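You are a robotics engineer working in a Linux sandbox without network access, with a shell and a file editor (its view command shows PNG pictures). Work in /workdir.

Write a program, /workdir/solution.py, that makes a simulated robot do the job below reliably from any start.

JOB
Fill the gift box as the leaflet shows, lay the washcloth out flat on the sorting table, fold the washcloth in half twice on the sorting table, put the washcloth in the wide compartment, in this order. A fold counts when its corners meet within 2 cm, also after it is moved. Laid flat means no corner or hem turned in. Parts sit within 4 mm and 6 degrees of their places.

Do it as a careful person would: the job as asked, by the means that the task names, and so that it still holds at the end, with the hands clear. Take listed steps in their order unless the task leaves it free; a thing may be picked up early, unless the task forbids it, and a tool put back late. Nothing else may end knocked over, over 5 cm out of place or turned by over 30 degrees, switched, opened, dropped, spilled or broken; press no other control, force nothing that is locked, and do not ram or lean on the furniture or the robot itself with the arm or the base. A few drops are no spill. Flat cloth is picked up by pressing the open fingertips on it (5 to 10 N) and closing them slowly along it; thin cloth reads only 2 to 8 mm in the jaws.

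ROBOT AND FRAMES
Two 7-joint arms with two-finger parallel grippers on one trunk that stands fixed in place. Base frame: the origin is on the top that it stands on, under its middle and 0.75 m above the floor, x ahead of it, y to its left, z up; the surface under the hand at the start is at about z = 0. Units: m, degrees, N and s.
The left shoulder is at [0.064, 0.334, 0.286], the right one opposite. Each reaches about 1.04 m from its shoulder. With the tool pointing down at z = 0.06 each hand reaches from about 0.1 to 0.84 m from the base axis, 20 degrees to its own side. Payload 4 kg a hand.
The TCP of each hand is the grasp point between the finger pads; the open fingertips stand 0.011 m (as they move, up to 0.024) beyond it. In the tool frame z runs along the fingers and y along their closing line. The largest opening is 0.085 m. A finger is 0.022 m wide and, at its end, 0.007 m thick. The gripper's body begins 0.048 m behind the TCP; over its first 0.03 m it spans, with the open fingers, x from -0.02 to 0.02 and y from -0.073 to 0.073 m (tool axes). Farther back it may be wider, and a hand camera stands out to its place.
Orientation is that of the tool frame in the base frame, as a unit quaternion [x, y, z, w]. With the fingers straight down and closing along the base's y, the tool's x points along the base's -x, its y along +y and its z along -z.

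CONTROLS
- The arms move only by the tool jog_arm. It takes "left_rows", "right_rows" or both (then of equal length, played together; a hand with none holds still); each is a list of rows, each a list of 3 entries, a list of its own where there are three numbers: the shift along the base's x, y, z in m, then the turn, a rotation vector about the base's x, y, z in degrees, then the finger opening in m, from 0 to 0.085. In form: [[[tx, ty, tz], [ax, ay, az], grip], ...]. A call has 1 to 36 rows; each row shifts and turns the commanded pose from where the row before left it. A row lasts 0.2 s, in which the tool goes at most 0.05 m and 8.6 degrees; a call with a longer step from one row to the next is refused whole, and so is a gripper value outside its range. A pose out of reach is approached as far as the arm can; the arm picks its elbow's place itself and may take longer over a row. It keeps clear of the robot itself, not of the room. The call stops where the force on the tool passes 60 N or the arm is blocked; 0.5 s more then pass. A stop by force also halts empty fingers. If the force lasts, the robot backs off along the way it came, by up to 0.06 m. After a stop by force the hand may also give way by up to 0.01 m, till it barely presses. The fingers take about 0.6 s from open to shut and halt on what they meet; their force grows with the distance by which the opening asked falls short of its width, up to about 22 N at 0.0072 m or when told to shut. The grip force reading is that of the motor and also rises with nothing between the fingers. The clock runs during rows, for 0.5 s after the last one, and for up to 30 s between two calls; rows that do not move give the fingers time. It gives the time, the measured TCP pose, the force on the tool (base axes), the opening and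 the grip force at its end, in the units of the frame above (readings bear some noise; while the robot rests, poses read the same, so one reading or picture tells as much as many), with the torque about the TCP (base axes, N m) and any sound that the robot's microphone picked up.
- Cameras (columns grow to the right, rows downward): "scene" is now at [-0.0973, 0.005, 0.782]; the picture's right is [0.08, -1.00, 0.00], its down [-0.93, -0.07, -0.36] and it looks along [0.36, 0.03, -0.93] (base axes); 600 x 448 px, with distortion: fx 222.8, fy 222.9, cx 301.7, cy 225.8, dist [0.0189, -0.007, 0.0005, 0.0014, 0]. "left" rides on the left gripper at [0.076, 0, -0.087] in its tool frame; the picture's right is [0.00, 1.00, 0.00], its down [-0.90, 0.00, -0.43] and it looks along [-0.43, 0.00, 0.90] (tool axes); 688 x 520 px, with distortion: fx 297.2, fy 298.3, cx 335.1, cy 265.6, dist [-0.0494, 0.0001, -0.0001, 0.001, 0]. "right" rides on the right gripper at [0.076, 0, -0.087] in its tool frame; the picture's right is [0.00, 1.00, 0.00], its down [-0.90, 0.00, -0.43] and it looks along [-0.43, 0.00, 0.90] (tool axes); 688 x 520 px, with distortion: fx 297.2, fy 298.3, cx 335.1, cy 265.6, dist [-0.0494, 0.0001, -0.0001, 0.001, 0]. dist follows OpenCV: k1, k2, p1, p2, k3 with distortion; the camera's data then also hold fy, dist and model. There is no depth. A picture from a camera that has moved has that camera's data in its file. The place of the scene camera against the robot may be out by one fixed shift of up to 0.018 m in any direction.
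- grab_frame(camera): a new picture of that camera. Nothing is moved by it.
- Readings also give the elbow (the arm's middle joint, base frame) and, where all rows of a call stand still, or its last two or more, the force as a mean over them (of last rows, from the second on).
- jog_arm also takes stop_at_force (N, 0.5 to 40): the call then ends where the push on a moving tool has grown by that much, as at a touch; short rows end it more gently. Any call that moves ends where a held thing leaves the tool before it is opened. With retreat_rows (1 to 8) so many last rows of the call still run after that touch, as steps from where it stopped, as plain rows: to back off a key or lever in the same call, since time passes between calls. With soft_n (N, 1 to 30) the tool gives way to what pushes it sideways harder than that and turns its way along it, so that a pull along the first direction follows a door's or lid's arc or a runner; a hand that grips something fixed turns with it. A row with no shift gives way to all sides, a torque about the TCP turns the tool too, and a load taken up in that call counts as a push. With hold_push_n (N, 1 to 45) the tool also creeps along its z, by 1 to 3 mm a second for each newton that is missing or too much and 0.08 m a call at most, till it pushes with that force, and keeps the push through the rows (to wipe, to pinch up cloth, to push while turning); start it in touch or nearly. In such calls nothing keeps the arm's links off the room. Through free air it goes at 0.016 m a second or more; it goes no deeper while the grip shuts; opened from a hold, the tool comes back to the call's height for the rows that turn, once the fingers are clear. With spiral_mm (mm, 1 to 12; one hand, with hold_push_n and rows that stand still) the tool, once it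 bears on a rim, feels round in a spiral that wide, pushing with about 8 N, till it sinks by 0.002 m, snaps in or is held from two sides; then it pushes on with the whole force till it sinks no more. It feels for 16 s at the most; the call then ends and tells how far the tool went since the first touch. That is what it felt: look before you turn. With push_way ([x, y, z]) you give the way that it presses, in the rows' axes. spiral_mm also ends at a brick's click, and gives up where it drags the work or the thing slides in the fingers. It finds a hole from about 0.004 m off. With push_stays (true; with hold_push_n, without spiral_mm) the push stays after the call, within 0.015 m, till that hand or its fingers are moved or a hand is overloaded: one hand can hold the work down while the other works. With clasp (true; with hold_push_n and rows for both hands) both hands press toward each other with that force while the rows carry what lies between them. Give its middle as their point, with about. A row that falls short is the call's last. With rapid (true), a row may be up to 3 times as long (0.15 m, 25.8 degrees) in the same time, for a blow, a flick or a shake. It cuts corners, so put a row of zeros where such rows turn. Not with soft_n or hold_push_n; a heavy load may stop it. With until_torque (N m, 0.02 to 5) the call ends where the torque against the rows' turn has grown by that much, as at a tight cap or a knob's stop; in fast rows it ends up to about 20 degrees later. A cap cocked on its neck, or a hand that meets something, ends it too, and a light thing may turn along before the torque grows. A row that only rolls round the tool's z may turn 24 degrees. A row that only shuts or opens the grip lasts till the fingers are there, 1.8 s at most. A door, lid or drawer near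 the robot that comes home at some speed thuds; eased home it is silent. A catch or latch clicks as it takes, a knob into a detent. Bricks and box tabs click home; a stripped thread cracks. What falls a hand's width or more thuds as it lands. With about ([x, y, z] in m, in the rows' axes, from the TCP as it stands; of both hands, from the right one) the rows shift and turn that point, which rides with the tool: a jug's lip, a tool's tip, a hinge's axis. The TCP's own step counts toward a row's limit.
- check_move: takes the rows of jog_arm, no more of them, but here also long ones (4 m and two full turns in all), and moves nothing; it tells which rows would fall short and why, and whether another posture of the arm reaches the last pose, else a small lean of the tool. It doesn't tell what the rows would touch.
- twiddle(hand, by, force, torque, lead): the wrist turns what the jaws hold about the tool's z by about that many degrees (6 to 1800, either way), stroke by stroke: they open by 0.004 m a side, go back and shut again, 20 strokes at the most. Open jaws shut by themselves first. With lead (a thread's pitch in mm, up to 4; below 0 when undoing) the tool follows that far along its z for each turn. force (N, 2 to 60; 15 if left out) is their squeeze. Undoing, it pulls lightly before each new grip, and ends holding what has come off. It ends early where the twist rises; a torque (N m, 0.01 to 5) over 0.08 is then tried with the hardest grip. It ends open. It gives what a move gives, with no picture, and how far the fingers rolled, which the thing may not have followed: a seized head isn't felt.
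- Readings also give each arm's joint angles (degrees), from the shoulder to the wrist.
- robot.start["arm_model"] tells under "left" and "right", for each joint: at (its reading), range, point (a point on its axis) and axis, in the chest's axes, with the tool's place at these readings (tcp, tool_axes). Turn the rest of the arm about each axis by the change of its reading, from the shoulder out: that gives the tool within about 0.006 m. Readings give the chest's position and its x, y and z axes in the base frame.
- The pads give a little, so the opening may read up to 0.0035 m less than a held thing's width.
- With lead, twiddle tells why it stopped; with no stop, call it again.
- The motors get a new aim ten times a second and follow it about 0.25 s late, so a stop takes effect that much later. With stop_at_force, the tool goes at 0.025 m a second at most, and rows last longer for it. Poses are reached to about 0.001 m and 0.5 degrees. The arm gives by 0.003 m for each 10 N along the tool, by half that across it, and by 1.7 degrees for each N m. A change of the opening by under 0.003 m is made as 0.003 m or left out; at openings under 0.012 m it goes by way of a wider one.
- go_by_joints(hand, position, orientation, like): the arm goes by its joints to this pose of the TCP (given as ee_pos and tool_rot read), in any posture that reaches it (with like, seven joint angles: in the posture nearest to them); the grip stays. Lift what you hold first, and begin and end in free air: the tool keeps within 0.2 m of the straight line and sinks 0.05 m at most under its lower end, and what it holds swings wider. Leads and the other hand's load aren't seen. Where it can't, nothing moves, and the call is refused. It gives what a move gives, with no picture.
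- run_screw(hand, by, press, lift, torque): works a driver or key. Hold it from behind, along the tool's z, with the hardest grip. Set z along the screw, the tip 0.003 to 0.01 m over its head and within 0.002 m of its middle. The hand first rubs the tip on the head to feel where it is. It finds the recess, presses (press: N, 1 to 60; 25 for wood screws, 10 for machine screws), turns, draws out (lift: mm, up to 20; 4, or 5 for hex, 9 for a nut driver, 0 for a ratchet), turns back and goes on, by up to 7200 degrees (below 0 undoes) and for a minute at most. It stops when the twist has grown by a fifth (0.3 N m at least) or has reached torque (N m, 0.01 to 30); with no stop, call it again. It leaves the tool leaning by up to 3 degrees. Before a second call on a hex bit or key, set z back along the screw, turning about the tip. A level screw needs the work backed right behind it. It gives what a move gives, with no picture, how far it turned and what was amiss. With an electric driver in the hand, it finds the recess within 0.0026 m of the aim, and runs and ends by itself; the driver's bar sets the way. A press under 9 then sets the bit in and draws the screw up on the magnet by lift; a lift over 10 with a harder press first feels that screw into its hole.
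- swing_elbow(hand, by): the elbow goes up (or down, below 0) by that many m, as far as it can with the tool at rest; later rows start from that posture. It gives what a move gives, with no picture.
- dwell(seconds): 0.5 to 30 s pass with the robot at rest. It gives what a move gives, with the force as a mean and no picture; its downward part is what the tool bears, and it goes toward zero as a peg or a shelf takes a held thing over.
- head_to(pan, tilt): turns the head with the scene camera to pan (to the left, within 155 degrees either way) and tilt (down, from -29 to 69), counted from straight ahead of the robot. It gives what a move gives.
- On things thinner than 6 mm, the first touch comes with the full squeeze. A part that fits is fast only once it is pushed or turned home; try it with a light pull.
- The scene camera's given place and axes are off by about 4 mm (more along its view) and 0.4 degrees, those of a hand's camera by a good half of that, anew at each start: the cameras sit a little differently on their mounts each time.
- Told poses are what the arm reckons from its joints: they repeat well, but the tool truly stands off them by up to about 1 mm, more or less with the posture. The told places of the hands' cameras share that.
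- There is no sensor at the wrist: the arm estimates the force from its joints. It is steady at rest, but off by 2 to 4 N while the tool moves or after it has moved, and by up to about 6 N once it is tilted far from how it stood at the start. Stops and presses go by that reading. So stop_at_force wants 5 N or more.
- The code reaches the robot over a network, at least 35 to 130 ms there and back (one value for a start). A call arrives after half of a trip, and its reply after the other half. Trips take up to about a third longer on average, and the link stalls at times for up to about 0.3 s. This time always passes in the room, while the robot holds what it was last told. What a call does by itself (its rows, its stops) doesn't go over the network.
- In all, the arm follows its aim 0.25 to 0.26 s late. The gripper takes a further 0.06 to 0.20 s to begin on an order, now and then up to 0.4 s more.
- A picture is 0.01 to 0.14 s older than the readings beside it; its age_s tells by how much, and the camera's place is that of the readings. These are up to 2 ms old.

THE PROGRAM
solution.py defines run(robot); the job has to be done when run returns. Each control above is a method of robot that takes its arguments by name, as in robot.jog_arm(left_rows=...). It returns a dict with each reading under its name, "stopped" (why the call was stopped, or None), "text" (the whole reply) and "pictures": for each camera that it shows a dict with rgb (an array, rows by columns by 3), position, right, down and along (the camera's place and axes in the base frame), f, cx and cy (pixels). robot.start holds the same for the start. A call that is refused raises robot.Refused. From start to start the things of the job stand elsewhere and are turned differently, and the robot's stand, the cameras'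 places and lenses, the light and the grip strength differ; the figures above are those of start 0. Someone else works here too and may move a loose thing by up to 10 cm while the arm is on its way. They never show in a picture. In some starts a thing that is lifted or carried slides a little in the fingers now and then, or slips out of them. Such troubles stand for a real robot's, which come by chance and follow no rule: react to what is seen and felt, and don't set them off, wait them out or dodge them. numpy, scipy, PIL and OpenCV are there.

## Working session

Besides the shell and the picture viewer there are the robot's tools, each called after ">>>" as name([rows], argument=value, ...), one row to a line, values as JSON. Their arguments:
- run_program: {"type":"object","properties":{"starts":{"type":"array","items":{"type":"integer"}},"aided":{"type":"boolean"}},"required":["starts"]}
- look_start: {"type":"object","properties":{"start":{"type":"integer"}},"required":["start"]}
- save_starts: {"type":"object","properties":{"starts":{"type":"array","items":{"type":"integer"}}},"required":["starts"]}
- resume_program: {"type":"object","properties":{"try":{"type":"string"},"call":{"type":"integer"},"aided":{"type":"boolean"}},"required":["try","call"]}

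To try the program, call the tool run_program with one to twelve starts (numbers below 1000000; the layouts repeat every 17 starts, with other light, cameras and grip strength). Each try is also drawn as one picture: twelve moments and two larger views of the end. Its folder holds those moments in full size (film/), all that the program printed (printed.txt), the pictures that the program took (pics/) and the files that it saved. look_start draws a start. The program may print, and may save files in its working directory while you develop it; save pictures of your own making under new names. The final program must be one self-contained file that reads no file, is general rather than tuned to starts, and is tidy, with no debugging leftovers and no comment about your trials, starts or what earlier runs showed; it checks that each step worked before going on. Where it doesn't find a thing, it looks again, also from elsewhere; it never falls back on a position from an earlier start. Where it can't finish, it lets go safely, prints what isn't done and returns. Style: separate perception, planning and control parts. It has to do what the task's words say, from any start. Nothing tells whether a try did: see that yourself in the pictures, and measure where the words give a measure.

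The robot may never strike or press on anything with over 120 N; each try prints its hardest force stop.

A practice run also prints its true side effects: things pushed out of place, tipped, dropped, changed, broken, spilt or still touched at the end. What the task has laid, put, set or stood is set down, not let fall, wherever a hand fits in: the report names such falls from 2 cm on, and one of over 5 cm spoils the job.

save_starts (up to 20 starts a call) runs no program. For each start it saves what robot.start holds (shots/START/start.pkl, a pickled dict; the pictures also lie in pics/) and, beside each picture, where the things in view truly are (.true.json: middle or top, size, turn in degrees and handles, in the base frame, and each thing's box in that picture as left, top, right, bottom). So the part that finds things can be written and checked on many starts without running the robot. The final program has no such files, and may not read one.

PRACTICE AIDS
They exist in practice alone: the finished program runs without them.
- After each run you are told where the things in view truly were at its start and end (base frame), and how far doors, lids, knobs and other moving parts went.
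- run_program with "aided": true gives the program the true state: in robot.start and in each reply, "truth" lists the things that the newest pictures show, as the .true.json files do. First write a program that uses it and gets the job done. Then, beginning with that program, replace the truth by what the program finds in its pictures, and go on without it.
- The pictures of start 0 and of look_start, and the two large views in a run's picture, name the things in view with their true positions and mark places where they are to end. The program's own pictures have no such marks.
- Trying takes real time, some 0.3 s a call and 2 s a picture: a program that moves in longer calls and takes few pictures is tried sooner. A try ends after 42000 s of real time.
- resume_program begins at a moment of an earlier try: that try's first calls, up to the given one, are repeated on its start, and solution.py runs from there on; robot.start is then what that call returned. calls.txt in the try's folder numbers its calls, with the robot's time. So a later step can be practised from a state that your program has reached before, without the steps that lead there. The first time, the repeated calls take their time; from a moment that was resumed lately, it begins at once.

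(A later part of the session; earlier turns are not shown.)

```bash
cd /workdir; ls; wc src/*.py; cat src/z_main.py; cat src/y_debug.py
```

```text
dev
pics
runs
shots
solution.py
src
start0
tmp
    44    196   1505 src/a_head.py
   158    592   5116 src/b_geometry.py
   192    953   9257 src/c_control.py
   117    611   5398 src/d_view.py
   151    938   7609 src/e_shapes.py
   151    948   7861 src/f_parts.py
   163    874   7525 src/h_cloth_seen.py
   166    886   7775 src/j_room.py
   137    784   6164 src/k_box_plan.py
   349   2315  17717 src/k_cloth_plan.py
   104    473   4654 src/n_worker.py
   186    890   9406 src/o_box_job.py
   394   1917  20175 src/p_cloth_job.py
    78    634   5005 src/y_debug.py
    19     45    622 src/z_main.py
  2409  13056 115789 total
def run(robot):
    arms, room = Arms(robot), Room()
    survey, box, cloth = Survey(arms, room), BoxWork(arms, room), ClothWork(arms, room)
    try:
        survey.rise()
        survey.find_leaflet()
        survey.park("left")
        survey.find_box()
        box.look_around()
        survey.adjust_left_camera()
        rows = survey.read_leaflet()
        survey.park("left")
        box.fill(plan_parts(rows))
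        box.park("right")
        print("BOX DONE", arms.reading["t"]) #DBG
        cloth.pack()
    except Failed as trouble:
        print("Not done:", trouble)
    print("end", arms.reading["t"]) #DBG
import pickle, os
DBG = dict(n=0, truth={}, verbose=False)
S2 = math.sqrt(.5)
import builtins
def print(*a):
    if os.path.exists('/workdir/src') and os.getcwd() == '/workdir': return builtins.print(*a)
    with open('log.txt', 'a') as f: builtins.print('[%d]' % DBG['n'], *a, file=f)
def ab(p): return np.round([S2 * (p[0] - p[1]), S2 * (p[0] + p[1]), p[2]], 3).tolist()
def P(a, b, z=0.0): return np.array([S2 * (a + b), S2 * (b - a), z])
def note_truth(reading):
    seen = {}
    for t in reading.get('truth') or []: seen.setdefault(t['name'], []).append(t)
    DBG['truth'].update(seen)
def log_picture(arms, camera, reply):
    DBG['n'] += 1; note_truth(reply); DBG['pic'] = reply['pictures'][camera]
    p = dict(reply['pictures'][camera]); rgb = p.pop('rgb')
    cv2.imwrite('v%03d.png' % DBG['n'], rgb[:, :, ::-1])
    pickle.dump(dict(p, truth=reply.get('truth'), camera=camera, mount=arms.mount[camera], cast=arms.cast[camera], t=arms.reading['t']), open('v%03d.pkl' % DBG['n'], 'wb'))
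def log_jog(arms, steps, trouble):
    if DBG['verbose'] or (trouble and 'force on' not in trouble and 'grown' not in trouble):
        for h in steps:
            q = arms.pose(h)
            print('   jog', h, 't', arms.reading['t'], ab(q.p), 'goal', ab(steps[h][-1].p), 'yaw %.0f/%.0f' % (q.yaw, steps[h][-1].yaw), 'F', arms.force(h), 'op', arms.opening(h), (trouble or '')[:110])
        if trouble and 'short' in trouble: print('    ', [l[:250] for l in arms.reading['text'].split('\n') if 'reach' in l])
def true_corners():
    t = DBG['truth'].get('washcloth')
    return np.array(t[0]['own_corners']) if t else None
def true_gap(p):
    C = true_corners()
    if C is None: return ''
    d = np.linalg.norm((C - p)[:, :2], axis=1); return 'c%d:%.0fmm' % (d.argmin(), d.min() * 1000)
def true_cloth():
    t = DBG['truth'].get('washcloth')
    return ('open %.2f top %.3f' % (t[0]['lies_open'], t[0]['top_z']), [ab(c) for c in t[0]['own_corners']]) if t else ''
def fold_report():
    t = DBG['truth']['washcloth'][0]; C = np.array([ab(c) for c in t['own_corners']])
    D = np.linalg.norm(C[:, None] - C[None], axis=2); H = np.linalg.norm((C[:, None] - C[None])[..., :2], axis=2); near = D < 0.1
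    return 'gap3d %.3f xy %.3f top %.3f' % (D[near].max(), H[near].max(), t['top_z']), C.tolist()
def gaps():
    r, C = fold_report(); C = np.array(C); C = C[np.argsort(C[:, 2])]
    if np.ptp(C[:, 0]) > 0.15 and (C[:, 0] < C[:, 0].mean()).sum() == 2:
        W, E = C[C[:, 0] < C[:, 0].mean()], C[C[:, 0] > C[:, 0].mean()]
        return r + ' W %s E %s' % tuple((np.r_[X[1, :2] - X[0, :2], X[1, 2]] * 1000).round().astype(int).tolist() for X in (W, E))
    C = np.array(fold_report()[1]); k = DBG.get('order') or [0, 1, 2, 3]
    return r + ' ' + str(((C[k] - [*C[k[0], :2], 0]) * 1000).round().astype(int).tolist())
def note_order(cloth):
    L = cloth.to_local(true_corners()); DBG['order'] = [int(np.argmax(L[:, :2] @ d)) for d in ((-1, -1), (-1, 1), (1, 1), (1, -1))]
def log_outline(arms, hand, outline):
    v = View(DBG['pic']); im = cv2.convertScaleAbs(v.rgb[:, :, ::-1].copy(), alpha=1.3)
    if outline is not None:
        for c in outline.corners:
            q = tuple(v.project(c.point).astype(int).tolist()); cv2.circle(im, q, 6, (0, 255, 255), 1); cv2.putText(im, '%.0f' % c.angle, (q[0] + 6, q[1]), 0, 0.45, (0, 255, 255), 1)
    if true_corners() is not None:
        for c in true_corners(): cv2.circle(im, tuple(v.project(c).astype(int).tolist()), 2, (0, 255, 0), -1)
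    cv2.imwrite('o%03d.jpg' % DBG['n'], im)
def true_leaflet(room):
    L = DBG['truth']['gift leaflet'][0]; room.leaflet = Frame(at_height(L['centre'], 0) - unit(L['yaw'] + 90) * 0.0965, L['yaw'])
def true_room(robot):
    room = Room(); note_truth(robot.start); T = DBG['truth']
    if 'gift box' not in T: T['gift box'] = [dict(centre=[0.327, -0.419, 0], yaw=-45)]
    L = T['gift leaflet'][0]; room.leaflet = Frame(at_height(L['centre'], 0) - unit(L['yaw'] + 90) * 0.0965, L['yaw'])
    B = T['gift box'][0]; room.box = Frame(at_height(B['centre'], 0), B['yaw'])
    return room


def true_part(part, frame):
    ts = DBG['truth'].get(part.name)
    if not ts: return ''
    c = frame.at(0, 0, -part.height / 2); t = min(ts, key=lambda t: math.dist(t['centre'], c)); d = (np.array(t['centre']) - c) * 1e3
    return '%s y%.1f t%s/%.1f@%.0f' % (np.round([S2 * (d[0] - d[1]), S2 * (d[0] + d[1]), d[2]], 1).tolist(), 0 if part.colour else wrap(t['yaw'] - frame.yaw, 180), t.get('tilt'), frame.tilt, bearing(frame.lean) + 45)
def true_in_hand(part, grasp, frame, arms):
    now = arms.pose('right'); nom = grasp.pose(frame); R = now.rot @ nom.rot.T
    up = R @ frame.axes[2]
    f = Frame(now.p + R @ (frame.origin - nom.p), bearing(R @ frame.axes[0]), unit(bearing(up)) * math.degrees(math.acos(min(1, up[2]))))
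    pickle.dump((part.name, part.length, part.colour, f.origin, f.yaw, f.lean, grasp.along), open('h%03d.pkl' % DBG['n'], 'wb'))
    return true_part(part, f) + ' op %.4f' % arms.opening('right')
```

```bash
cd /workdir; cat src/k_cloth_plan.py
```

```text
# ======================================================================================
# Planning: the washcloth
# ======================================================================================

# The cloth is worked on between the camera mast and the post of the right arm.
LANE = at_height(SHOULDER["right"] * 0.45, 0)
HEM_IN_HAND = CLOTH_SIDE - 0.021
SLACK_HEM = HEM_IN_HAND - 0.04


@dataclass
class Pinch:
    """One finger pins the cloth inside its rim and the other sweeps the rim against it."""
    point: np.ndarray
    inward: float
    yaw: float
    lean: np.ndarray
    depth: float = 0.028
    opening: float = 0.038
    height: float = 0.022

    def pose(self, opening, z=0.0):
        pose = Pose.from_tip(at_height(self.point + unit(self.inward) * self.depth, z),
                             self.yaw, self.lean, opening)
        across = pose.rot[:, 1] * np.sign(pose.rot[:, 1] @ unit(self.inward))
        return pose.shifted(-across * opening / 2)


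def plan_pinch(room, hand, point, inward, suits=None, lean=0.0, swings=(0, 15, -15), **size):
    """The best pinch of the rim at `point` that is clear and that `suits` what follows."""
    options = sorted(itertools.product(swings, (0, -4, 3), (0, 5, -5, 10, -10, 15, -15)),
                     key=lambda o: abs(o[0]) / 3 + abs(o[1]) + abs(o[2]))
    for swing, more, aside in options:
        way = inward + swing
        for side in (90, -90):
            pinch = Pinch(point, way, way + side,
                          unit(way) * (lean + more) + unit(way + 90) * aside, **size)
            pinch.yaw = wound(hand, pinch.pose(0.0)).yaw
            poses = [pinch.pose(pinch.opening, 0.003), pinch.pose(0.0, 0.003)]
            if (all(in_reach(hand, pose) for pose in poses + [poses[0].raised(0.07)])
                    and room.clearance(*poses) > 0.002 and (suits is None or suits(pinch))):
                return pinch
    return None


def plan_lane(room):
    """The longest free strip of table through the lane: its far end and its bearing."""
    best = None
    for way in range(-24, 13, 3):
        along = np.arange(0.1, 0.31, 0.005)
        free = room.distance(LANE + along[:, None] * unit(way) + UP * 0.01) > 0.055
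        length = along[np.argmin(np.r_[free[:-1], False])]
        if best is None or length - 0.0005 * abs(way + 6) > best[0]:
            best = length - 0.0005 * abs(way + 6), LANE + unit(way) * length, way
    return best[1:]


def plan_way(room, hand, marks, lean=(0, 0, 0), most=40):
    """Poses through `marks`, pairs of a place for the fingertips and a yaw, leant as needed."""
    poses = []
    for tip, yaw in marks:
        pose = plan_pose(room, hand, tip, yaw, poses[-1].lean * 0.7 if poses else lean,
                         margin=0.01, most=most)
        if pose is None:
            raise Failed("no room to carry the cloth")
        poses.append(pose)
    return poses


def plan_trail(room, lane):
    """The left hand hangs the cloth over the far end of the lane and trails it to the near end."""
    far, way = lane
    marks = [(0.0, 0.385), (0.01, 0.35), (0.12, 0.25), (0.18, 0.195), (0.24, 0.14), (0.33, 0.035)]
    return plan_way(room, "left", [(far - unit(way) * along + UP * z, way + 90 - 60 * along)
                                   for along, z in marks])


def plan_flank_pinches(room, outline, end, held):
    """Pinches for the right hand beside the trail's end, those far off the cloth's diagonal first."""
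    axis, options = Frame(held, bearing(end.point - held)), []
    for along in (-0.08, -0.065, -0.05, 0.05, 0.065, 0.08):
        point, way = outline.line(end.index, along - 0.012, along + 0.012)
        options.append((abs(axis.to_local(point)[1]), point, bearing(way) + 90))
    pinches = (plan_pinch(room, "right", point, inward, lambda pinch: 60 < pinch.yaw < 240)
               for _, point, inward in sorted(options, key=lambda option: -option[0]))
    return filter(None, pinches)


def plan_drape(room, spread, right_yaw):
    """Hung between the hands, the cloth is draped so that its lowest corner lands in the open."""
    shared = [(0.05, 0.31), (0.125, 0.3), (0.125, 0.26), (0.04, 0.2), (-0.025, 0.13)]
    left = [spread.at(-0.115, v, z) for v, z in shared + [(-0.1, 0.04)]]
    right = [spread.at(0.135, v, z) for v, z in shared] + [spread.at(0.115, -0.05, 0.045)]
    return {"left": plan_way(room, "left", [(tip, spread.yaw + 90) for tip in left]),
            "right": plan_way(room, "right", [(tip, right_yaw) for tip in right])}


def plan_nudge(room):
    """Poses that ease the leaflet back where it leaves too little table for the cloth, or None."""
    u, v, _ = room.leaflet.to_local(SHOULDER["right"])
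    by = min(0.038, v + POST_RADIUS + CLOTH_SIDE + 0.052)
    if by < 0.008:
        return None
    z = 0.03
    touch = z * LEAFLET_RIDGE / LEAFLET_HEIGHT - 0.011
    return [wound("left", Pose.from_tip(room.leaflet.at(u, touch + push, z), room.leaflet.yaw + 90))
            for push in (-0.015, by)]


def plan_spread(room):
    """Where the flat cloth has most room. The frame's v points from the robot to the leaflet."""
    side = np.linspace(-1, 1, 11)
    rim = np.concatenate([np.column_stack(pair) for one in (np.ones(11), -np.ones(11))
                          for pair in ((side, one), (one, side))]) * CLOTH_SIDE / 2
    rim = np.column_stack([rim, np.full(len(rim), 0.003)])
    u, v = np.meshgrid(np.arange(-0.08, 0.081, 0.008), np.arange(-0.03, 0.031, 0.002))
    shifts = np.column_stack([u.ravel(), v.ravel(), np.zeros(u.size)])
    best = None
    for turn in range(-12, 13, 3):
        post = Frame(at_height(SHOULDER["right"], 0), room.leaflet.yaw + turn)
        centres = post.to_base(shifts + [-0.05, POST_RADIUS + CLOTH_SIDE / 2 + 0.02, 0])
        points = centres[:, None] + rim @ post.axes
        far_corners = room.to_leaflet(points[:, [0, 10]]).min(1) - 0.008
        mast = np.linalg.norm(points[..., :2], axis=-1).min(1) - POST_RADIUS
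        hand = room.to_robot(centres + [0.11, -CLOTH_SIDE / 2, 0.2] @ post.axes, 0.03)
        tight = np.minimum.reduce([room.distance(points).min(1), far_corners, hand])
        score = (np.minimum(tight, 0.02) + 0.15 * np.minimum(mast, 0.05)
                 + 0.1 * np.minimum(room.to_box(points).min(1), 0.04) - 0.0001 * abs(turn))
        if best is None or score.max() > best[0]:
            best = score.max(), Frame(centres[score.argmax()], post.yaw)
    return best[1]


SIDE = {"left": -1, "right": 1}


def square_yaw(hand, pinch, hem, spread):
    """Yaw at which the hem that leaves a pinch toward `hem` runs untwisted to the other hand."""
    wanted = spread.yaw + 90 + 90 * SIDE[hand]
    pad_end = pinch.inward + math.copysign(90, wrap(hem - pinch.inward))
    return pinch.yaw + wrap(wanted - hem) + wrap(hem - pad_end)


def plan_hem_pinch(room, hand, corner, far_end, spread, either_way=True):
    """A pinch of `corner` that lets the hem toward `far_end` be laid; with its square yaw."""
    hem = bearing(far_end - corner.point)
    wanted = (0, 180) if hand == "left" and either_way else (180,)

    def suits(pinch):
        return any(abs(square_yaw(hand, pinch, hem, spread) - spread.yaw - turn) < 1
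                   for turn in wanted)

    pinch = plan_pinch(room, hand, corner.point, corner.inward, suits)
    return pinch and (pinch, square_yaw(hand, pinch, hem, spread))


def plan_set_down(room, hand, tip, square, turn, lean):
    """Pose that sets a held corner down, turned from the `square` yaw by as much of `turn` as fits."""
    for most in (15, 40):
        for share in (1.0, 0.6, 1.4, 1.8, 0.2):
            pose = plan_pose(room, hand, tip, square + turn * share, lean, (0.0, 0.018), 0.003, most)
            if pose is not None:
                return pose
    raise Failed("no room to set the cloth down")


def plan_stretch(spread, squares, width):
    """Poses in which the hands hold one hem `width` long, with the cloth hanging free."""
    return {hand: Pose.from_tip(spread.at(SIDE[hand] * width / 2 + 0.015, 0.05, 0.29),
                                squares[hand] - 20 * SIDE[hand], unit(spread.yaw - 90) * 5)
            for hand in HANDS}


def plan_lay(room, spread, squares, width):
    """Paths on which both hands hang the cloth by one hem and lay it down on `spread`."""
    hanging = CLOTH_SIDE - 0.02
    marks = [(0.09, 0.04), (0.0, 0.03), (0.0, 0.012), (0.045, -0.03), (0.09, -0.073),
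             (0.135, -0.118), (0.18, -0.163), (0.215, -0.2)]
    paths = {}
    for hand, side in SIDE.items():
        def tip(along, z):
            return spread.at(side * width / 2, along - CLOTH_SIDE / 2, z)
        end = plan_set_down(room, hand, tip(hanging + 0.003, 0.008), squares[hand], -45 * side,
                            np.zeros(3))
        yaws = np.interp([along for along, _ in marks], (0.1, hanging),
                         (squares[hand] - 20 * side, end.yaw))
        paths[hand] = plan_way(room, hand, [(tip(along, hanging + above), yaw)
                                            for (along, above), yaw in zip(marks, yaws)]) + [end]
    return paths


def plan_far_pinches(room, outline, near_yaw):
    """Frame of the flat cloth and, for each hand, a far corner's pinch and square yaw; or None."""
    cloth, half = cloth_frame(outline, near_yaw)[0], CLOTH_SIDE / 2
    far = {hand: outline.corner_near(cloth.at(side * half, half), 0.04) for hand, side in SIDE.items()}
    if None in far.values():
        return None
    plans = {hand: plan_hem_pinch(room, hand, far[hand], far[OTHER[hand]].point, cloth, False)
             for hand in HANDS}
    return (cloth, plans) if all(plans.values()) else None


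def plan_draw_back(room, cloth, strip, squares):
    """Paths that lift the far hem, draw the cloth onto `strip` and bring the hem half way back."""
    hem, turn = strip.to_local(cloth.at(0, CLOTH_SIDE / 2))[1], strip.yaw - cloth.yaw
    marks = [(cloth, 0.016, CLOTH_SIDE / 2 - 0.017, 0.03, 0.0, -35), (strip, 0.012, hem - 0.012, 0.055, turn, -25),
             (strip, 0.008, 0.172, 0.14, turn, 5), (strip, 0.008, 0.11, 0.125, turn, 20)]
    return {hand: plan_way(room, hand, [
        (frame.at(side * (HEM_IN_HAND - slack) / 2, v, z), squares[hand] + turned + side * twist)
        for frame, slack, v, z, turned, twist in marks]) for hand, side in SIDE.items()}


@dataclass
class Landing:
    """Where a held rim is to be set down: the pinch to undo there, and the way it comes from."""
    pinch: Pinch
    z: float
    back: float

    def beside(self, room, hand, marks):
        tip = self.pinch.pose(0.0, self.z).tip
        return plan_way(room, hand, [(tip + unit(self.back) * along + UP * above, self.pinch.yaw)
                                     for along, above in marks], most=25)

    def approach(self, room, hand):
        return self.beside(room, hand, ((0.05, 0.065), (0.012, 0.03), (0.004, 0.015)))

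    def release(self, room, hand):
        """Down, open and away; the inner finger stays put meanwhile, so that it drags nothing."""
        openings = (0.0, 0.012, 0.022, 0.03, 0.03)
        clear = plan_pose(room, hand, self.pinch.pose(0.0, self.z).tip, self.pinch.yaw,
                          grips=(0.0, openings[-1]), margin=0.004, most=25)
        if clear is None:
            raise Failed("no room to set the fold down")
        poses = [replace(self.pinch, lean=clear.lean).pose(opening, self.z) for opening in openings]
        away = self.beside(room, hand, ((0.03, 0.08),))[0].opened(openings[-1])
        return poses + [poses[-1].raised(0.02), away]


def first_fold_landings(lower, strip):
    """Both far corners go onto the near ones in `lower`, a little toward the second fold's end.

    The layer that ends up inside the second fold takes a shorter way round than the outer one,
    and a slight skew is taken out again when the pad is drawn into the box. A cloth that has
    swung off `strip` is held deeper by one hand, which shifts its corners in proportion.
    """
    hem = Frame(at_height((lower["left"] + lower["right"]) / 2, 0),
                bearing(lower["right"] - lower["left"]))
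    swing = np.clip(strip.to_local(hem.origin)[0], -0.03, 0.03)
    ahead, skew = 0.01 + 0.2 * swing, 0.0025 + 0.25 * swing
    return {hand: Landing(Pinch(hem.at(side * (CLOTH_SIDE / 2 + 0.004) - ahead, 0.0025 - skew * side),
                                hem.yaw + 90 + 45 * side, hem.yaw + 180 + 45 * side, np.zeros(3)),
                          0.02, hem.yaw + 75) for hand, side in SIDE.items()}


def second_fold_landing(point, yaw):
    return Landing(Pinch(at_height(point, 0), yaw, yaw + 90, np.zeros(3), 0.039), 0.026, yaw)


def end_pinch(point, yaw, lean=10):
    """The pinch that takes both layers at the end of a cloth folded once along `yaw`."""
    return Pinch(point, yaw + 180, yaw + 90, unit(yaw + 180) * lean, 0.034, 0.045)


def plan_second_fold(room, point, yaw):
    """The pinch at the end near the box, and the poses that draw the cloth on and turn it back;
    None if the box is in the hand's way."""
    for lean in (10, 7):
        pinch = end_pinch(point, yaw, lean)
        if room.clearance(pinch.pose(pinch.opening, 0.003)) > 0.002:
            marks = [(at_height(point + unit(yaw) * along, z), pinch.yaw)
                     for along, z in ((-0.031, 0.05), (0.009, 0.135), (-0.046, 0.125))]
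            return pinch, plan_way(room, "left", marks, pinch.lean)
    return None


def plan_slide(room, strip, point):
    """Poses, one to a row, that slide the cloth away from the box till its end at `point` is free."""
    for length in np.arange(0.015, 0.061, 0.005):
        if plan_second_fold(room, point - unit(strip.yaw) * (length - 0.006), strip.yaw):
            start = plan_pose(room, "left", strip.at(length - 0.075, 0), strip.yaw + 180, grips=(0.06,))
            if start:
                return [start.opened(0.06).shifted(-unit(strip.yaw) * along)
                        for along in np.linspace(0, length, 6)]
    raise Failed("no room to take the end of the cloth")


def plan_strip(room, spread):
    """Where the cloth should lie after its first fold, so that the hand gets at both its ends."""
    best, half = None, CLOTH_SIDE / 2
    rim = [(u, v, 0.01) for u in np.linspace(-half, half, 7) for v in (0, 0.04, 0.09, half + 0.005)]
    for u, v in itertools.product(np.arange(-0.06, 0.031, 0.004), np.arange(-0.04, 0.011, 0.005)):
        strip = Frame(spread.at(u, v), spread.yaw)
        pinch = end_pinch(strip.at(half + 0.003, half / 2), strip.yaw, 7)
        set_down = [Pose.from_tip(strip.at(along - half, aside, z), strip.yaw + 135, grip=0.03)
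                    for along, aside, z in ((0.005, 0.02, 0.02), (0.018, 0.07, 0.085))]
        rooms = [room.distance(strip.to_base(rim)).min() - 0.004,
                 room.clearance(pinch.pose(pinch.opening, 0.003)) + 0.022, room.clearance(*set_down)]
        score = min(*rooms, 0.025) + 0.2 * np.minimum(rooms, 0.04).sum() - 0.02 * abs(u)
        if best is None or score > best[0]:
            best = score, strip, rooms
    print("  strip", ab(best[1].origin), np.round(best[2], 3)) #DBG
    return best[1]


def plan_stow(room, pad, sides):
    """The pinch that takes all four layers at the second fold, and the poses that lift the pad,
    draw it taut over the box's rim into the wide compartment and let go of it."""
    box, turn = room.box, wrap(room.box.yaw - pad.yaw)

    def way(pinch, aside):
        start, lean, v = pinch.pose(0.0).tip, unit(box.yaw) * -8, WIDE_MIDDLE + aside + 0.007
        marks = [(start + unit(pad.yaw) * along + UP * z, pinch.yaw, pinch.lean)
                 for along, z in ((0.0, 0.05), (0.0, 0.11), (0.03, 0.17))]
        marks += [(box.at(u, v, z), pinch.yaw + turn, lean) for u, z in (
            (-0.09, 0.165), (-0.06, 0.15), (-0.045, 0.125), (-0.01, 0.09), (0.013, 0.05),
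            (0.024, 0.027), (0.038, 0.022))]
        poses = [plan_pose(room, "right", *mark, margin=-1) for mark in marks]
        return poses if all(poses) else None

    for aside in (-0.035, -0.02, 0.0):
        pinch = plan_pinch(room, "right", pad.at(sides[0] / 2, aside), pad.yaw + 180,
                           lambda pinch: way(pinch, aside), 8, (0,), depth=0.035, opening=0.049, height=0.05)
        if pinch:
            poses = way(pinch, aside)
            end = poses[-1]
            undo = Pinch(end.tip + unit(box.yaw) * pinch.depth, box.yaw + 180, end.yaw, end.lean, pinch.depth)
            release = [undo.pose(opening, end.tip[2] + 0.1 * opening) for opening in (0.02, 0.028, 0.028)]
            return pinch, poses, release + [release[-1].raised(0.03), release[-1].raised(0.09)]
    raise Failed("the folded cloth is out of reach")


def plan_tuck(box, stack):
    """Poses that press on the pad and slide its corners, now at `stack`, into the compartment's corner."""
    def at(place, z):
        tip = box.at(place[0] + 0.05, place[1] + 0.05, BOX_FLOOR + z)
        return wound("right", Pose.from_tip(tip, box.yaw + 135, grip=0.03))

    home = np.array([BOX_WALL - BOX_HALF[0], DIVIDER + BOX_WALL / 2]) - 0.003
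    return [at(stack, 0.06), at(stack, 0.013), at(home, 0.013), at(home, 0.03), at(home, 0.09)]


def plan_fetch(room, point, spread):
    """Poses that gather up the cloth at `point` in the wide compartment and carry it to the table."""
    box = room.box
    u, v, _ = np.clip(box.to_local(point), (-0.025, WIDE_MIDDLE - 0.04, 0), (0.025, WIDE_MIDDLE + 0.04, 0))
    pinch = Pinch(box.at(u + 0.03, v), box.yaw + 180, box.yaw + 90, np.zeros(3), 0.06, 0.06, 0.06)
    marks = [box.at(u, v, 0.32), spread.at(0.03, 0.03, 0.32), spread.at(0.0, 0.03, 0.05)]
    return pinch, plan_way(room, "right", [(tip, box.yaw + 135) for tip in marks])
```

```bash
cd /workdir; cat src/p_cloth_job.py
```

```text
# ======================================================================================
# The job: the washcloth
# ======================================================================================

class ClothWork(Worker):

    HELD = 0.0013

    def holds(self, hand):
        return self.arms.grip[hand] == 0 and self.arms.opening(hand) > self.HELD

    def check_held(self, *hands):
        if not all(self.holds(hand) for hand in hands):
            raise Failed("the cloth slipped out of the fingers")

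    def survey(self, hand, target, height=0.38, z=0.004, yaws=(45, 225, 135, 90, 180, 270)):
        """The cloth's whole outline, looked for at `target` first and then elsewhere."""
        for attempt in range(4):
            pose = plan_view(self.room, hand, at_height(target, 0), height, yaws)
            outline = find_cloth(self.look_from(hand, pose), self.room, z)
            log_outline(self.arms, hand, outline) #DBG
            if outline is not None and (outline.whole or attempt > 1):
                return outline
            if outline is None:
                outline = find_cloth(self.arms.look("scene"), self.room)
            if outline is not None:
                target = outline.centre
            height, yaws = height + 0.03, yaws[1:] + yaws[:1]
        raise Failed("the washcloth is not in sight")

    def gets_at(self, hand, pinch):
        return self.arms.can_follow({hand: [pinch.pose(pinch.opening, z) for z in (0.1, 0.0)]})

    def pinch(self, hand, pinch, corner=True, z=0.004):
        """Take the rim; a last look from close above corrects the aim at a corner."""
        above = pinch.pose(pinch.opening, pinch.height + 0.053)
        outline = find_cloth(self.look_from(hand, above), self.room, z)
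        log_outline(self.arms, hand, outline) #DBG
        if outline is None or min(span(p, pinch.point) for p in outline.points) > 0.02:
            raise Failed("the cloth is no longer where it was seen")
        seen = outline.corner_near(pinch.point, 0.015) if corner else None
        return self.gather(hand, replace(pinch, point=seen.point) if seen else pinch)

    def gather(self, hand, pinch):
        """Press the open fingers on the cloth and close them along it."""
        arms = self.arms
        for slant in (0, 6):
            pinch = replace(pinch, lean=pinch.lean + unit(pinch.inward) * slant)
            arms.go(hand, pinch.pose(pinch.opening, pinch.height))
            if not arms.probe({hand: pinch.pose(pinch.opening, -0.008)}):
                raise Failed("the fingers did not meet the table")
            z = arms.pose(hand).tip[2] #DBG
            openings = [*np.linspace(pinch.opening, 0.38 * pinch.opening, 4), 0.0, 0.0]
            arms.press(hand, [pinch.pose(opening) for opening in openings], force=8.0)
            print("  pinched", hand, "z %.4f" % z, "op", arms.opening(hand), "gf", arms.reading[hand + "_grip_force"], "lean", np.round(pinch.lean), true_gap(arms.pose(hand).tip)) #DBG
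            if self.holds(hand):
                return pinch
            arms.go(hand, arms.pose(hand).raised(0.015))
        raise Failed("the fingers did not catch the cloth")

    def let_go(self, *hands, opening=0.025):
        """Open the hands where they are and lift them off."""
        poses = {hand: self.arms.pose(hand).opened(opening) for hand in hands}
        with suppress(Stopped):
            self.arms.move({hand: [pose, pose, pose.raised(max(0.0, 0.1 - pose.p[2]))]
                            for hand, pose in poses.items()})

    def give_up_hold(self):
        """Lower what the hands still hold onto the table, as far as they can, and let go."""
        paths = {}
        for hand in filter(self.holds, HANDS):
            pose = self.arms.pose(hand)
            tip = self.spread.at(SIDE[hand] * 0.085, 0.03, 0.04)
            low = plan_pose(self.room, hand, tip, pose.yaw, grips=(0.025,))
            if low is not None and pose.p[2] > 0.08:
                low = low.opened(0.0)
                paths[hand] = [low.raised(pose.p[2] - low.p[2]), low]
        with suppress(Stopped):
            if paths:
                self.arms.move(paths, step=0.03)
        for hand in HANDS:
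            self.let_go(hand)

    def first_pinch(self, outline, tried):
        """A pinch for the left hand at the most corner-like place of a crumpled cloth."""
        def promise(corner):
            return (min(corner.flaw, 2.5) - 15 * span(corner.point, outline.centre)
                    + 3 * sum(span(corner.point, point) < 0.02 for point in tried))

        places = [(corner.point, corner.inward) for corner in sorted(outline.corners, key=promise)]
        for index in range(0, len(outline.points), 15):
            middle, way = outline.line(index, -0.015, 0.015)
            places.append((middle, bearing(way) + 90))
        for point, inward in places:
            pinch = plan_pinch(self.room, "left", point, inward, lambda pinch: 0 < pinch.yaw < 200)
            if pinch and self.gets_at("left", pinch):
                tried.append(point)
                return pinch
        raise Failed("the cloth lies where no hand gets at it")

    def outline_at(self, hand, target, height, yaws):
        pose = plan_view(self.room, hand, at_height(target, 0), height, yaws)
        outline = find_cloth(self.look_from(hand, pose), self.room)
        log_outline(self.arms, hand, outline) #DBG
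        if outline is None or not outline.corners:
            raise Failed("no corner of the cloth is in sight")
        return outline

    def trail(self, pinch):
        """Hang the cloth from the left hand and draw it out; returns its outline and far end."""
        arms, way = self.arms, self.lane[1]
        self.park("right")
        self.pinch("left", pinch)
        poses = plan_trail(self.room, self.lane)
        start = arms.pose("left")
        lift = start.blend(poses[0], 0.4)
        arms.go("left", start.raised(0.04), lift.raised(0.3 - lift.p[2]), poses[0], step=0.035)
        arms.wait(0.6)
        arms.go("left", *poses[1:], step=0.03)
        self.check_held("left")
        held = arms.pose("left").tip
        outline = self.outline_at("right", held + unit(way) * 0.28, 0.25, [way + 90, way + 270])
        end = max(outline.corners, key=lambda corner: span(corner.point, held) - 0.01 * corner.flaw)
        print(" trail length %.3f" % span(end.point, held), "held", true_gap(held), "end", true_gap(end.point), "flaw %.1f" % end.flaw) #DBG
        return outline, end

    def take_corner_and_flank(self, pinch):
        """End with a corner in the left hand and the rim near the opposite one in the right.

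        What hangs lowest is always a corner, and from a corner the cloth trails longest.
        """
        for attempt in range(5):
            outline, end = self.trail(pinch)
            held = self.arms.pose("left").tip
            if span(end.point, held) > (0.3 if attempt else 0.33):
                for pinch in plan_flank_pinches(self.room, outline, end, held):
                    if self.gets_at("right", pinch):
                        return self.pinch("right", pinch, corner=False)
            self.park("right")
            self.let_go("left")
            pinch = plan_pinch(self.room, "left", end.point, end.inward,
                               lambda pinch: 0 < pinch.yaw < 200)
            if pinch is None:
                break
        raise Failed("no corner came free")

    def draw_out_hem(self, pinch):
        """Get both ends of a hem into the hands; returns the yaws that may leave it untwisted."""
        arms, spread = self.arms, self.spread
        pinch = self.take_corner_and_flank(pinch)
        paths = plan_drape(self.room, spread, max(pinch.yaw + spread.yaw - self.lane[1], 65))
        self.lift({hand: paths[hand][:2] for hand in HANDS})
        arms.look("left"); print("   hang", true_cloth(), [ab(arms.pose(h).tip) for h in HANDS]) #DBG
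        arms.move({hand: paths[hand][2:] for hand in HANDS}, step=0.025)
        self.let_go("right")
        self.check_held("left")
        held = arms.pose("left").tip
        outline = self.outline_at("right", spread.at(0.015, 0.05), 0.22, [spread.yaw + 180])
        for corner in sorted(outline.corners, key=lambda corner: 0.015 * corner.flaw
                             - spread.to_local(corner.point)[1]):
            length = span(corner.point, held)
            print("   apex", ab(corner.point), "len %.3f ang %.0f flaw %.1f" % (length, corner.angle, corner.flaw), true_gap(corner.point)) #DBG
            if corner.flaw < 2 and 0.18 < length < CLOTH_SIDE + 0.01 and spread.to_local(corner.point)[1] > 0:
                plan = plan_hem_pinch(self.room, "right", corner, held, spread)
                if plan:
                    self.pinch("right", plan[0])
                    return [{"left": spread.yaw + turn, "right": plan[1]} for turn in (0, 180)]
        raise Failed("no side corner landed in the open")

    def take_free_hem(self, outline):
        """Take both ends of a hem that lies open on the leaflet's side, if there is one."""
        for right, left in free_hems(outline):
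            if abs(wrap(bearing(right.point - left.point) - self.spread.yaw)) > 50:
                continue
            plans = {"left": plan_hem_pinch(self.room, "left", left, right.point, self.spread),
                     "right": plan_hem_pinch(self.room, "right", right, left.point, self.spread)}
            if all(plans.values()):
                for hand, (pinch, _) in plans.items():
                    self.pinch(hand, pinch)
                squares = {hand: square for hand, (_, square) in plans.items()}
                self.lift({hand: [pose] for hand, pose in plan_stretch(self.spread, squares, SLACK_HEM).items()})
                return squares, span(left.point, right.point) - CLOTH_SIDE + HEM_IN_HAND
        return None

    def lift(self, paths):
        """Raise the cloth in both hands onto `paths` without pulling it taut on the way."""
        ways = {}
        for hand, path in paths.items():
            part_way = self.arms.pose(hand).blend(path[0], 0.3)
            ways[hand] = [part_way.raised(0.15 - part_way.p[2])] + path
        self.arms.carry(ways, step=0.03)
        self.check_held(*HANDS)

    def feel_hem(self, choices):
        """The yaws at which the hem is longest, as a twist shortens it, and its length."""
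        arms, felt = self.arms, []

        def slack(squares):
            return {hand: [pose] for hand, pose in plan_stretch(self.spread, squares, SLACK_HEM).items()}

        self.lift(slack(choices[0]))
        for squares in choices:
            arms.move(slack(squares))
            met = arms.probe(plan_stretch(self.spread, squares, HEM_IN_HAND + 0.008), 6.0, step=0.0015)
            self.check_held(*HANDS)
            felt.append((arms.tips_apart() - 0.004 * len(felt), squares))
            print(" felt %.4f" % arms.tips_apart(), squares, met) #DBG
            arms.move(slack(squares))
            if not met:
                break
        length, squares = max(felt, key=lambda pair: pair[0])
        if length < HEM_IN_HAND - 0.03:
            raise Failed("the hands do not hold the ends of one hem")
        arms.move(slack(squares))
        return squares, length

    def lay_flat(self, squares, length):
        paths = plan_lay(self.room, self.spread, squares, min(length - 0.005, HEM_IN_HAND))
        self.arms.carry({hand: paths[hand][:2] for hand in HANDS}, step=0.025)
        self.arms.wait(0.6)
        self.arms.move({hand: paths[hand][2:] for hand in HANDS}, step=0.022)
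        self.check_held(*HANDS)
        self.let_go(*HANDS)

    def make_room(self):
        poses = plan_nudge(self.room)
        if poses:
            self.travel("left", poses[0])
            self.arms.go("left", poses[1], poses[1].blend(poses[0], 0.4).raised(0.03), step=0.012)
            self.find_leaflet()
        self.lane, self.spread = plan_lane(self.room), plan_spread(self.room)
        self.strip = plan_strip(self.room, self.spread)
        print("lane", ab(self.lane[0]), self.lane[1], "spread", ab(self.spread.origin), self.spread.yaw + 45) #DBG

    def flatten(self):
        """Returns the flat cloth's frame and the pinches at its far corners."""
        tried, relaid = [], False
        for _ in range(18):
            try:
                self.park("right")
                outline = self.survey("left", self.spread.origin)
                print("survey t", self.arms.reading["t"], "area %.2f" % (outline.area / CLOTH_SIDE ** 2), "flat", flat_corners(outline) is not None, true_cloth()) #DBG
                if self.room.over_box(outline.centre):
                    self.fetch(outline)
                    continue
                plan = flat_corners(outline) and plan_far_pinches(self.room, outline, self.spread.yaw)
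                if plan:
                    return plan
                hem = None if relaid else self.take_free_hem(outline)
                relaid = hem is not None
                self.lay_flat(*(hem or self.feel_hem(self.draw_out_hem(self.first_pinch(outline, tried)))))
            except Failed as trouble:
                print("Flattening starts over:", trouble)
                self.give_up_hold()
        raise Failed("the washcloth did not come to lie flat")

    def corner_below(self, cameras, expected, within, flaw, z=0.004):
        """The outline and its corner near `expected`, seen by a hand that holds the cloth up."""
        for camera in cameras:
            outline = find_cloth(self.arms.look(camera), self.room, z)
            log_outline(self.arms, camera, outline) #DBG
            corner = outline and outline.corner_near(expected, within, flaw)
            if corner:
                print("   lower", camera, ab(corner.point - expected), true_gap(corner.point)) #DBG
                return outline, corner
        raise Failed("the corner to fold onto is not in sight")

    def approach(self, landings):
        self.arms.move({hand: landing.approach(self.room, hand) for hand, landing in landings.items()},
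                       step=0.02)
        self.check_held(*landings)

    def release(self, landings):
        paths = {hand: landing.release(self.room, hand) for hand, landing in landings.items()}
        print("   land", {h: (ab(p[0].tip), np.round(ab(p[0].lean)[:2]).tolist()) for h, p in paths.items()}) #DBG
        self.arms.move({hand: path[:1] for hand, path in paths.items()}, step=0.012)
        with suppress(Stopped):
            self.arms.move({hand: path[1:] for hand, path in paths.items()})

    def fold_first(self, cloth, plans):
        """Both hands take the far hem, draw the cloth away from the robot and fold it toward it."""
        note_order(cloth) #DBG
        strip = self.strip
        for hand, (pinch, _) in plans.items():
            self.pinch(hand, pinch)
        squares = {hand: square for hand, (_, square) in plans.items()}
        self.arms.move(plan_draw_back(self.room, cloth, strip, squares), step=0.02)
        self.check_held(*HANDS)
        lower = {hand: self.corner_below((hand, OTHER[hand]), strip.at(side * CLOTH_SIDE / 2, 0),
                                         0.06, 2)[1].point for hand, side in SIDE.items()}
        self.approach(first_fold_landings(lower, strip))
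        for hand in HANDS:
            with suppress(Failed):
                lower[hand] = self.corner_below((hand,), lower[hand], 0.02, 1)[1].point
        self.release(first_fold_landings(lower, strip))

    def slide(self, poses):
        """Shift the cloth over the table under the left hand's open fingers."""
        self.travel("left", poses[0].raised(0.03))
        if not self.arms.probe({"left": poses[0].raised(-0.005)}):
            raise Failed("the fingers did not meet the table")
        self.arms.press("left", poses, force=6.0)
        self.let_go("left", opening=poses[0].grip)

    def fold_second(self):
        """The left hand takes the end near the box, draws the cloth on and folds it back."""
        for _ in range(3):
            outline = self.check_fold(self.strip.at(0, 0.065), ONE_FOLD, (0.286, 0.145))
            strip, far = far_end(outline, self.strip.yaw)
            plan = plan_second_fold(self.room, far, strip.yaw)
            if plan:
                break
            self.slide(plan_slide(self.room, strip, far))
        else:
            raise Failed("the cloth stays too near the box")
        self.pinch("left", plan[0], corner=False)
        self.arms.go("left", *plan[1], step=0.02)
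        self.check_held("left")
        outline, corner = self.corner_below(("left",), strip.at(-0.036, CLOTH_SIDE / 4), 0.05, 2, ONE_FOLD)
        landings = {"left": second_fold_landing(outline.along(corner, END_FROM_FOLD), strip.yaw)}
        self.approach(landings)
        self.release(landings)

    def check_fold(self, target, z, most):
        """The folded cloth's outline. Corners that miss each other make it longer or wider."""
        self.park("right")
        outline = self.survey("left", target, 0.26, z)
        _, sides = cloth_frame(outline, self.strip.yaw)
        print("  FOLD rect", np.round(sides, 4), "area %.4f" % outline.area, gaps()) #DBG
        if (sides > most).any() or outline.area < 0.73 * np.prod(most):
            raise Failed("the corners do not meet")
        return outline

    def view_compartment(self):
        box = self.room.box
        view = self.look_at("right", box.at(0, WIDE_MIDDLE), 0.25, [box.yaw + turn for turn in (90, 180, 270)])
        self.follow_box(view)
        return view

    def pad_in_box(self):
        outline = find_cloth(self.view_compartment(), self.room, BOX_FLOOR + 0.014)
        log_outline(self.arms, "right", outline) #DBG
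        if outline is None or not self.room.over_box(outline.centre):
            raise Failed("the cloth is not in the wide compartment")
        print("  INBOX", gaps(), np.round(self.room.box.to_local(true_corners()).mean(0), 3).tolist(), np.round(corner_stack(outline, self.room.box), 3), np.round(cloth_frame(outline, self.room.box.yaw)[1], 3), "area %.4f" % outline.area) #DBG
        return outline

    def stow(self, outline):
        arms = self.arms
        self.park("left")
        self.view_compartment()
        pinch, poses, release = plan_stow(self.room, *cloth_frame(outline, self.strip.yaw))
        self.pinch("right", pinch, corner=False, z=TWO_FOLDS)
        arms.go("right", *poses[:3], step=0.02)
        self.check_held("right")
        arms.go("right", *poses[3:6], step=0.02)
        arms.go("right", *poses[6:], step=0.012)
        self.check_held("right")
        arms.go("right", *release)

    def tuck(self):
        """The walls bring the corners together again that have fanned out on the way."""
        stack = corner_stack(self.pad_in_box(), self.room.box)
        above, down, home, *away = plan_tuck(self.room.box, stack)
        self.travel("right", above)
        self.arms.go("right", down, step=0.012)
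        self.arms.go("right", home, home, step=0.006)
        self.arms.go("right", *away, step=0.012)
        outline = self.pad_in_box()
        if (cloth_frame(outline, self.room.box.yaw)[1] > (0.165, 0.155)).any():
            raise Failed("the folds have come apart")

    def fetch(self, outline):
        """Take a cloth that has not come to lie as it should out of the box again."""
        pinch, poses = plan_fetch(self.room, outline.centre, self.spread)
        self.park("left")
        self.travel("right", pinch.pose(pinch.opening, 0.1))
        self.gather("right", pinch)
        self.arms.go("right", *poses, step=0.03)
        self.let_go("right")

    def pack(self):
        self.make_room()
        for _ in range(6):
            cloth, plans = self.flatten()
            try:
                self.fold_first(cloth, plans)
                self.fold_second()
                self.stow(self.check_fold(self.strip.at(0.035, 0.065), TWO_FOLDS, (0.15, 0.145)))
                return self.tuck()
            except Failed as trouble:
                print("Folding starts over:", trouble)
                self.give_up_hold()
        raise Failed("the washcloth is not folded and packed")
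```

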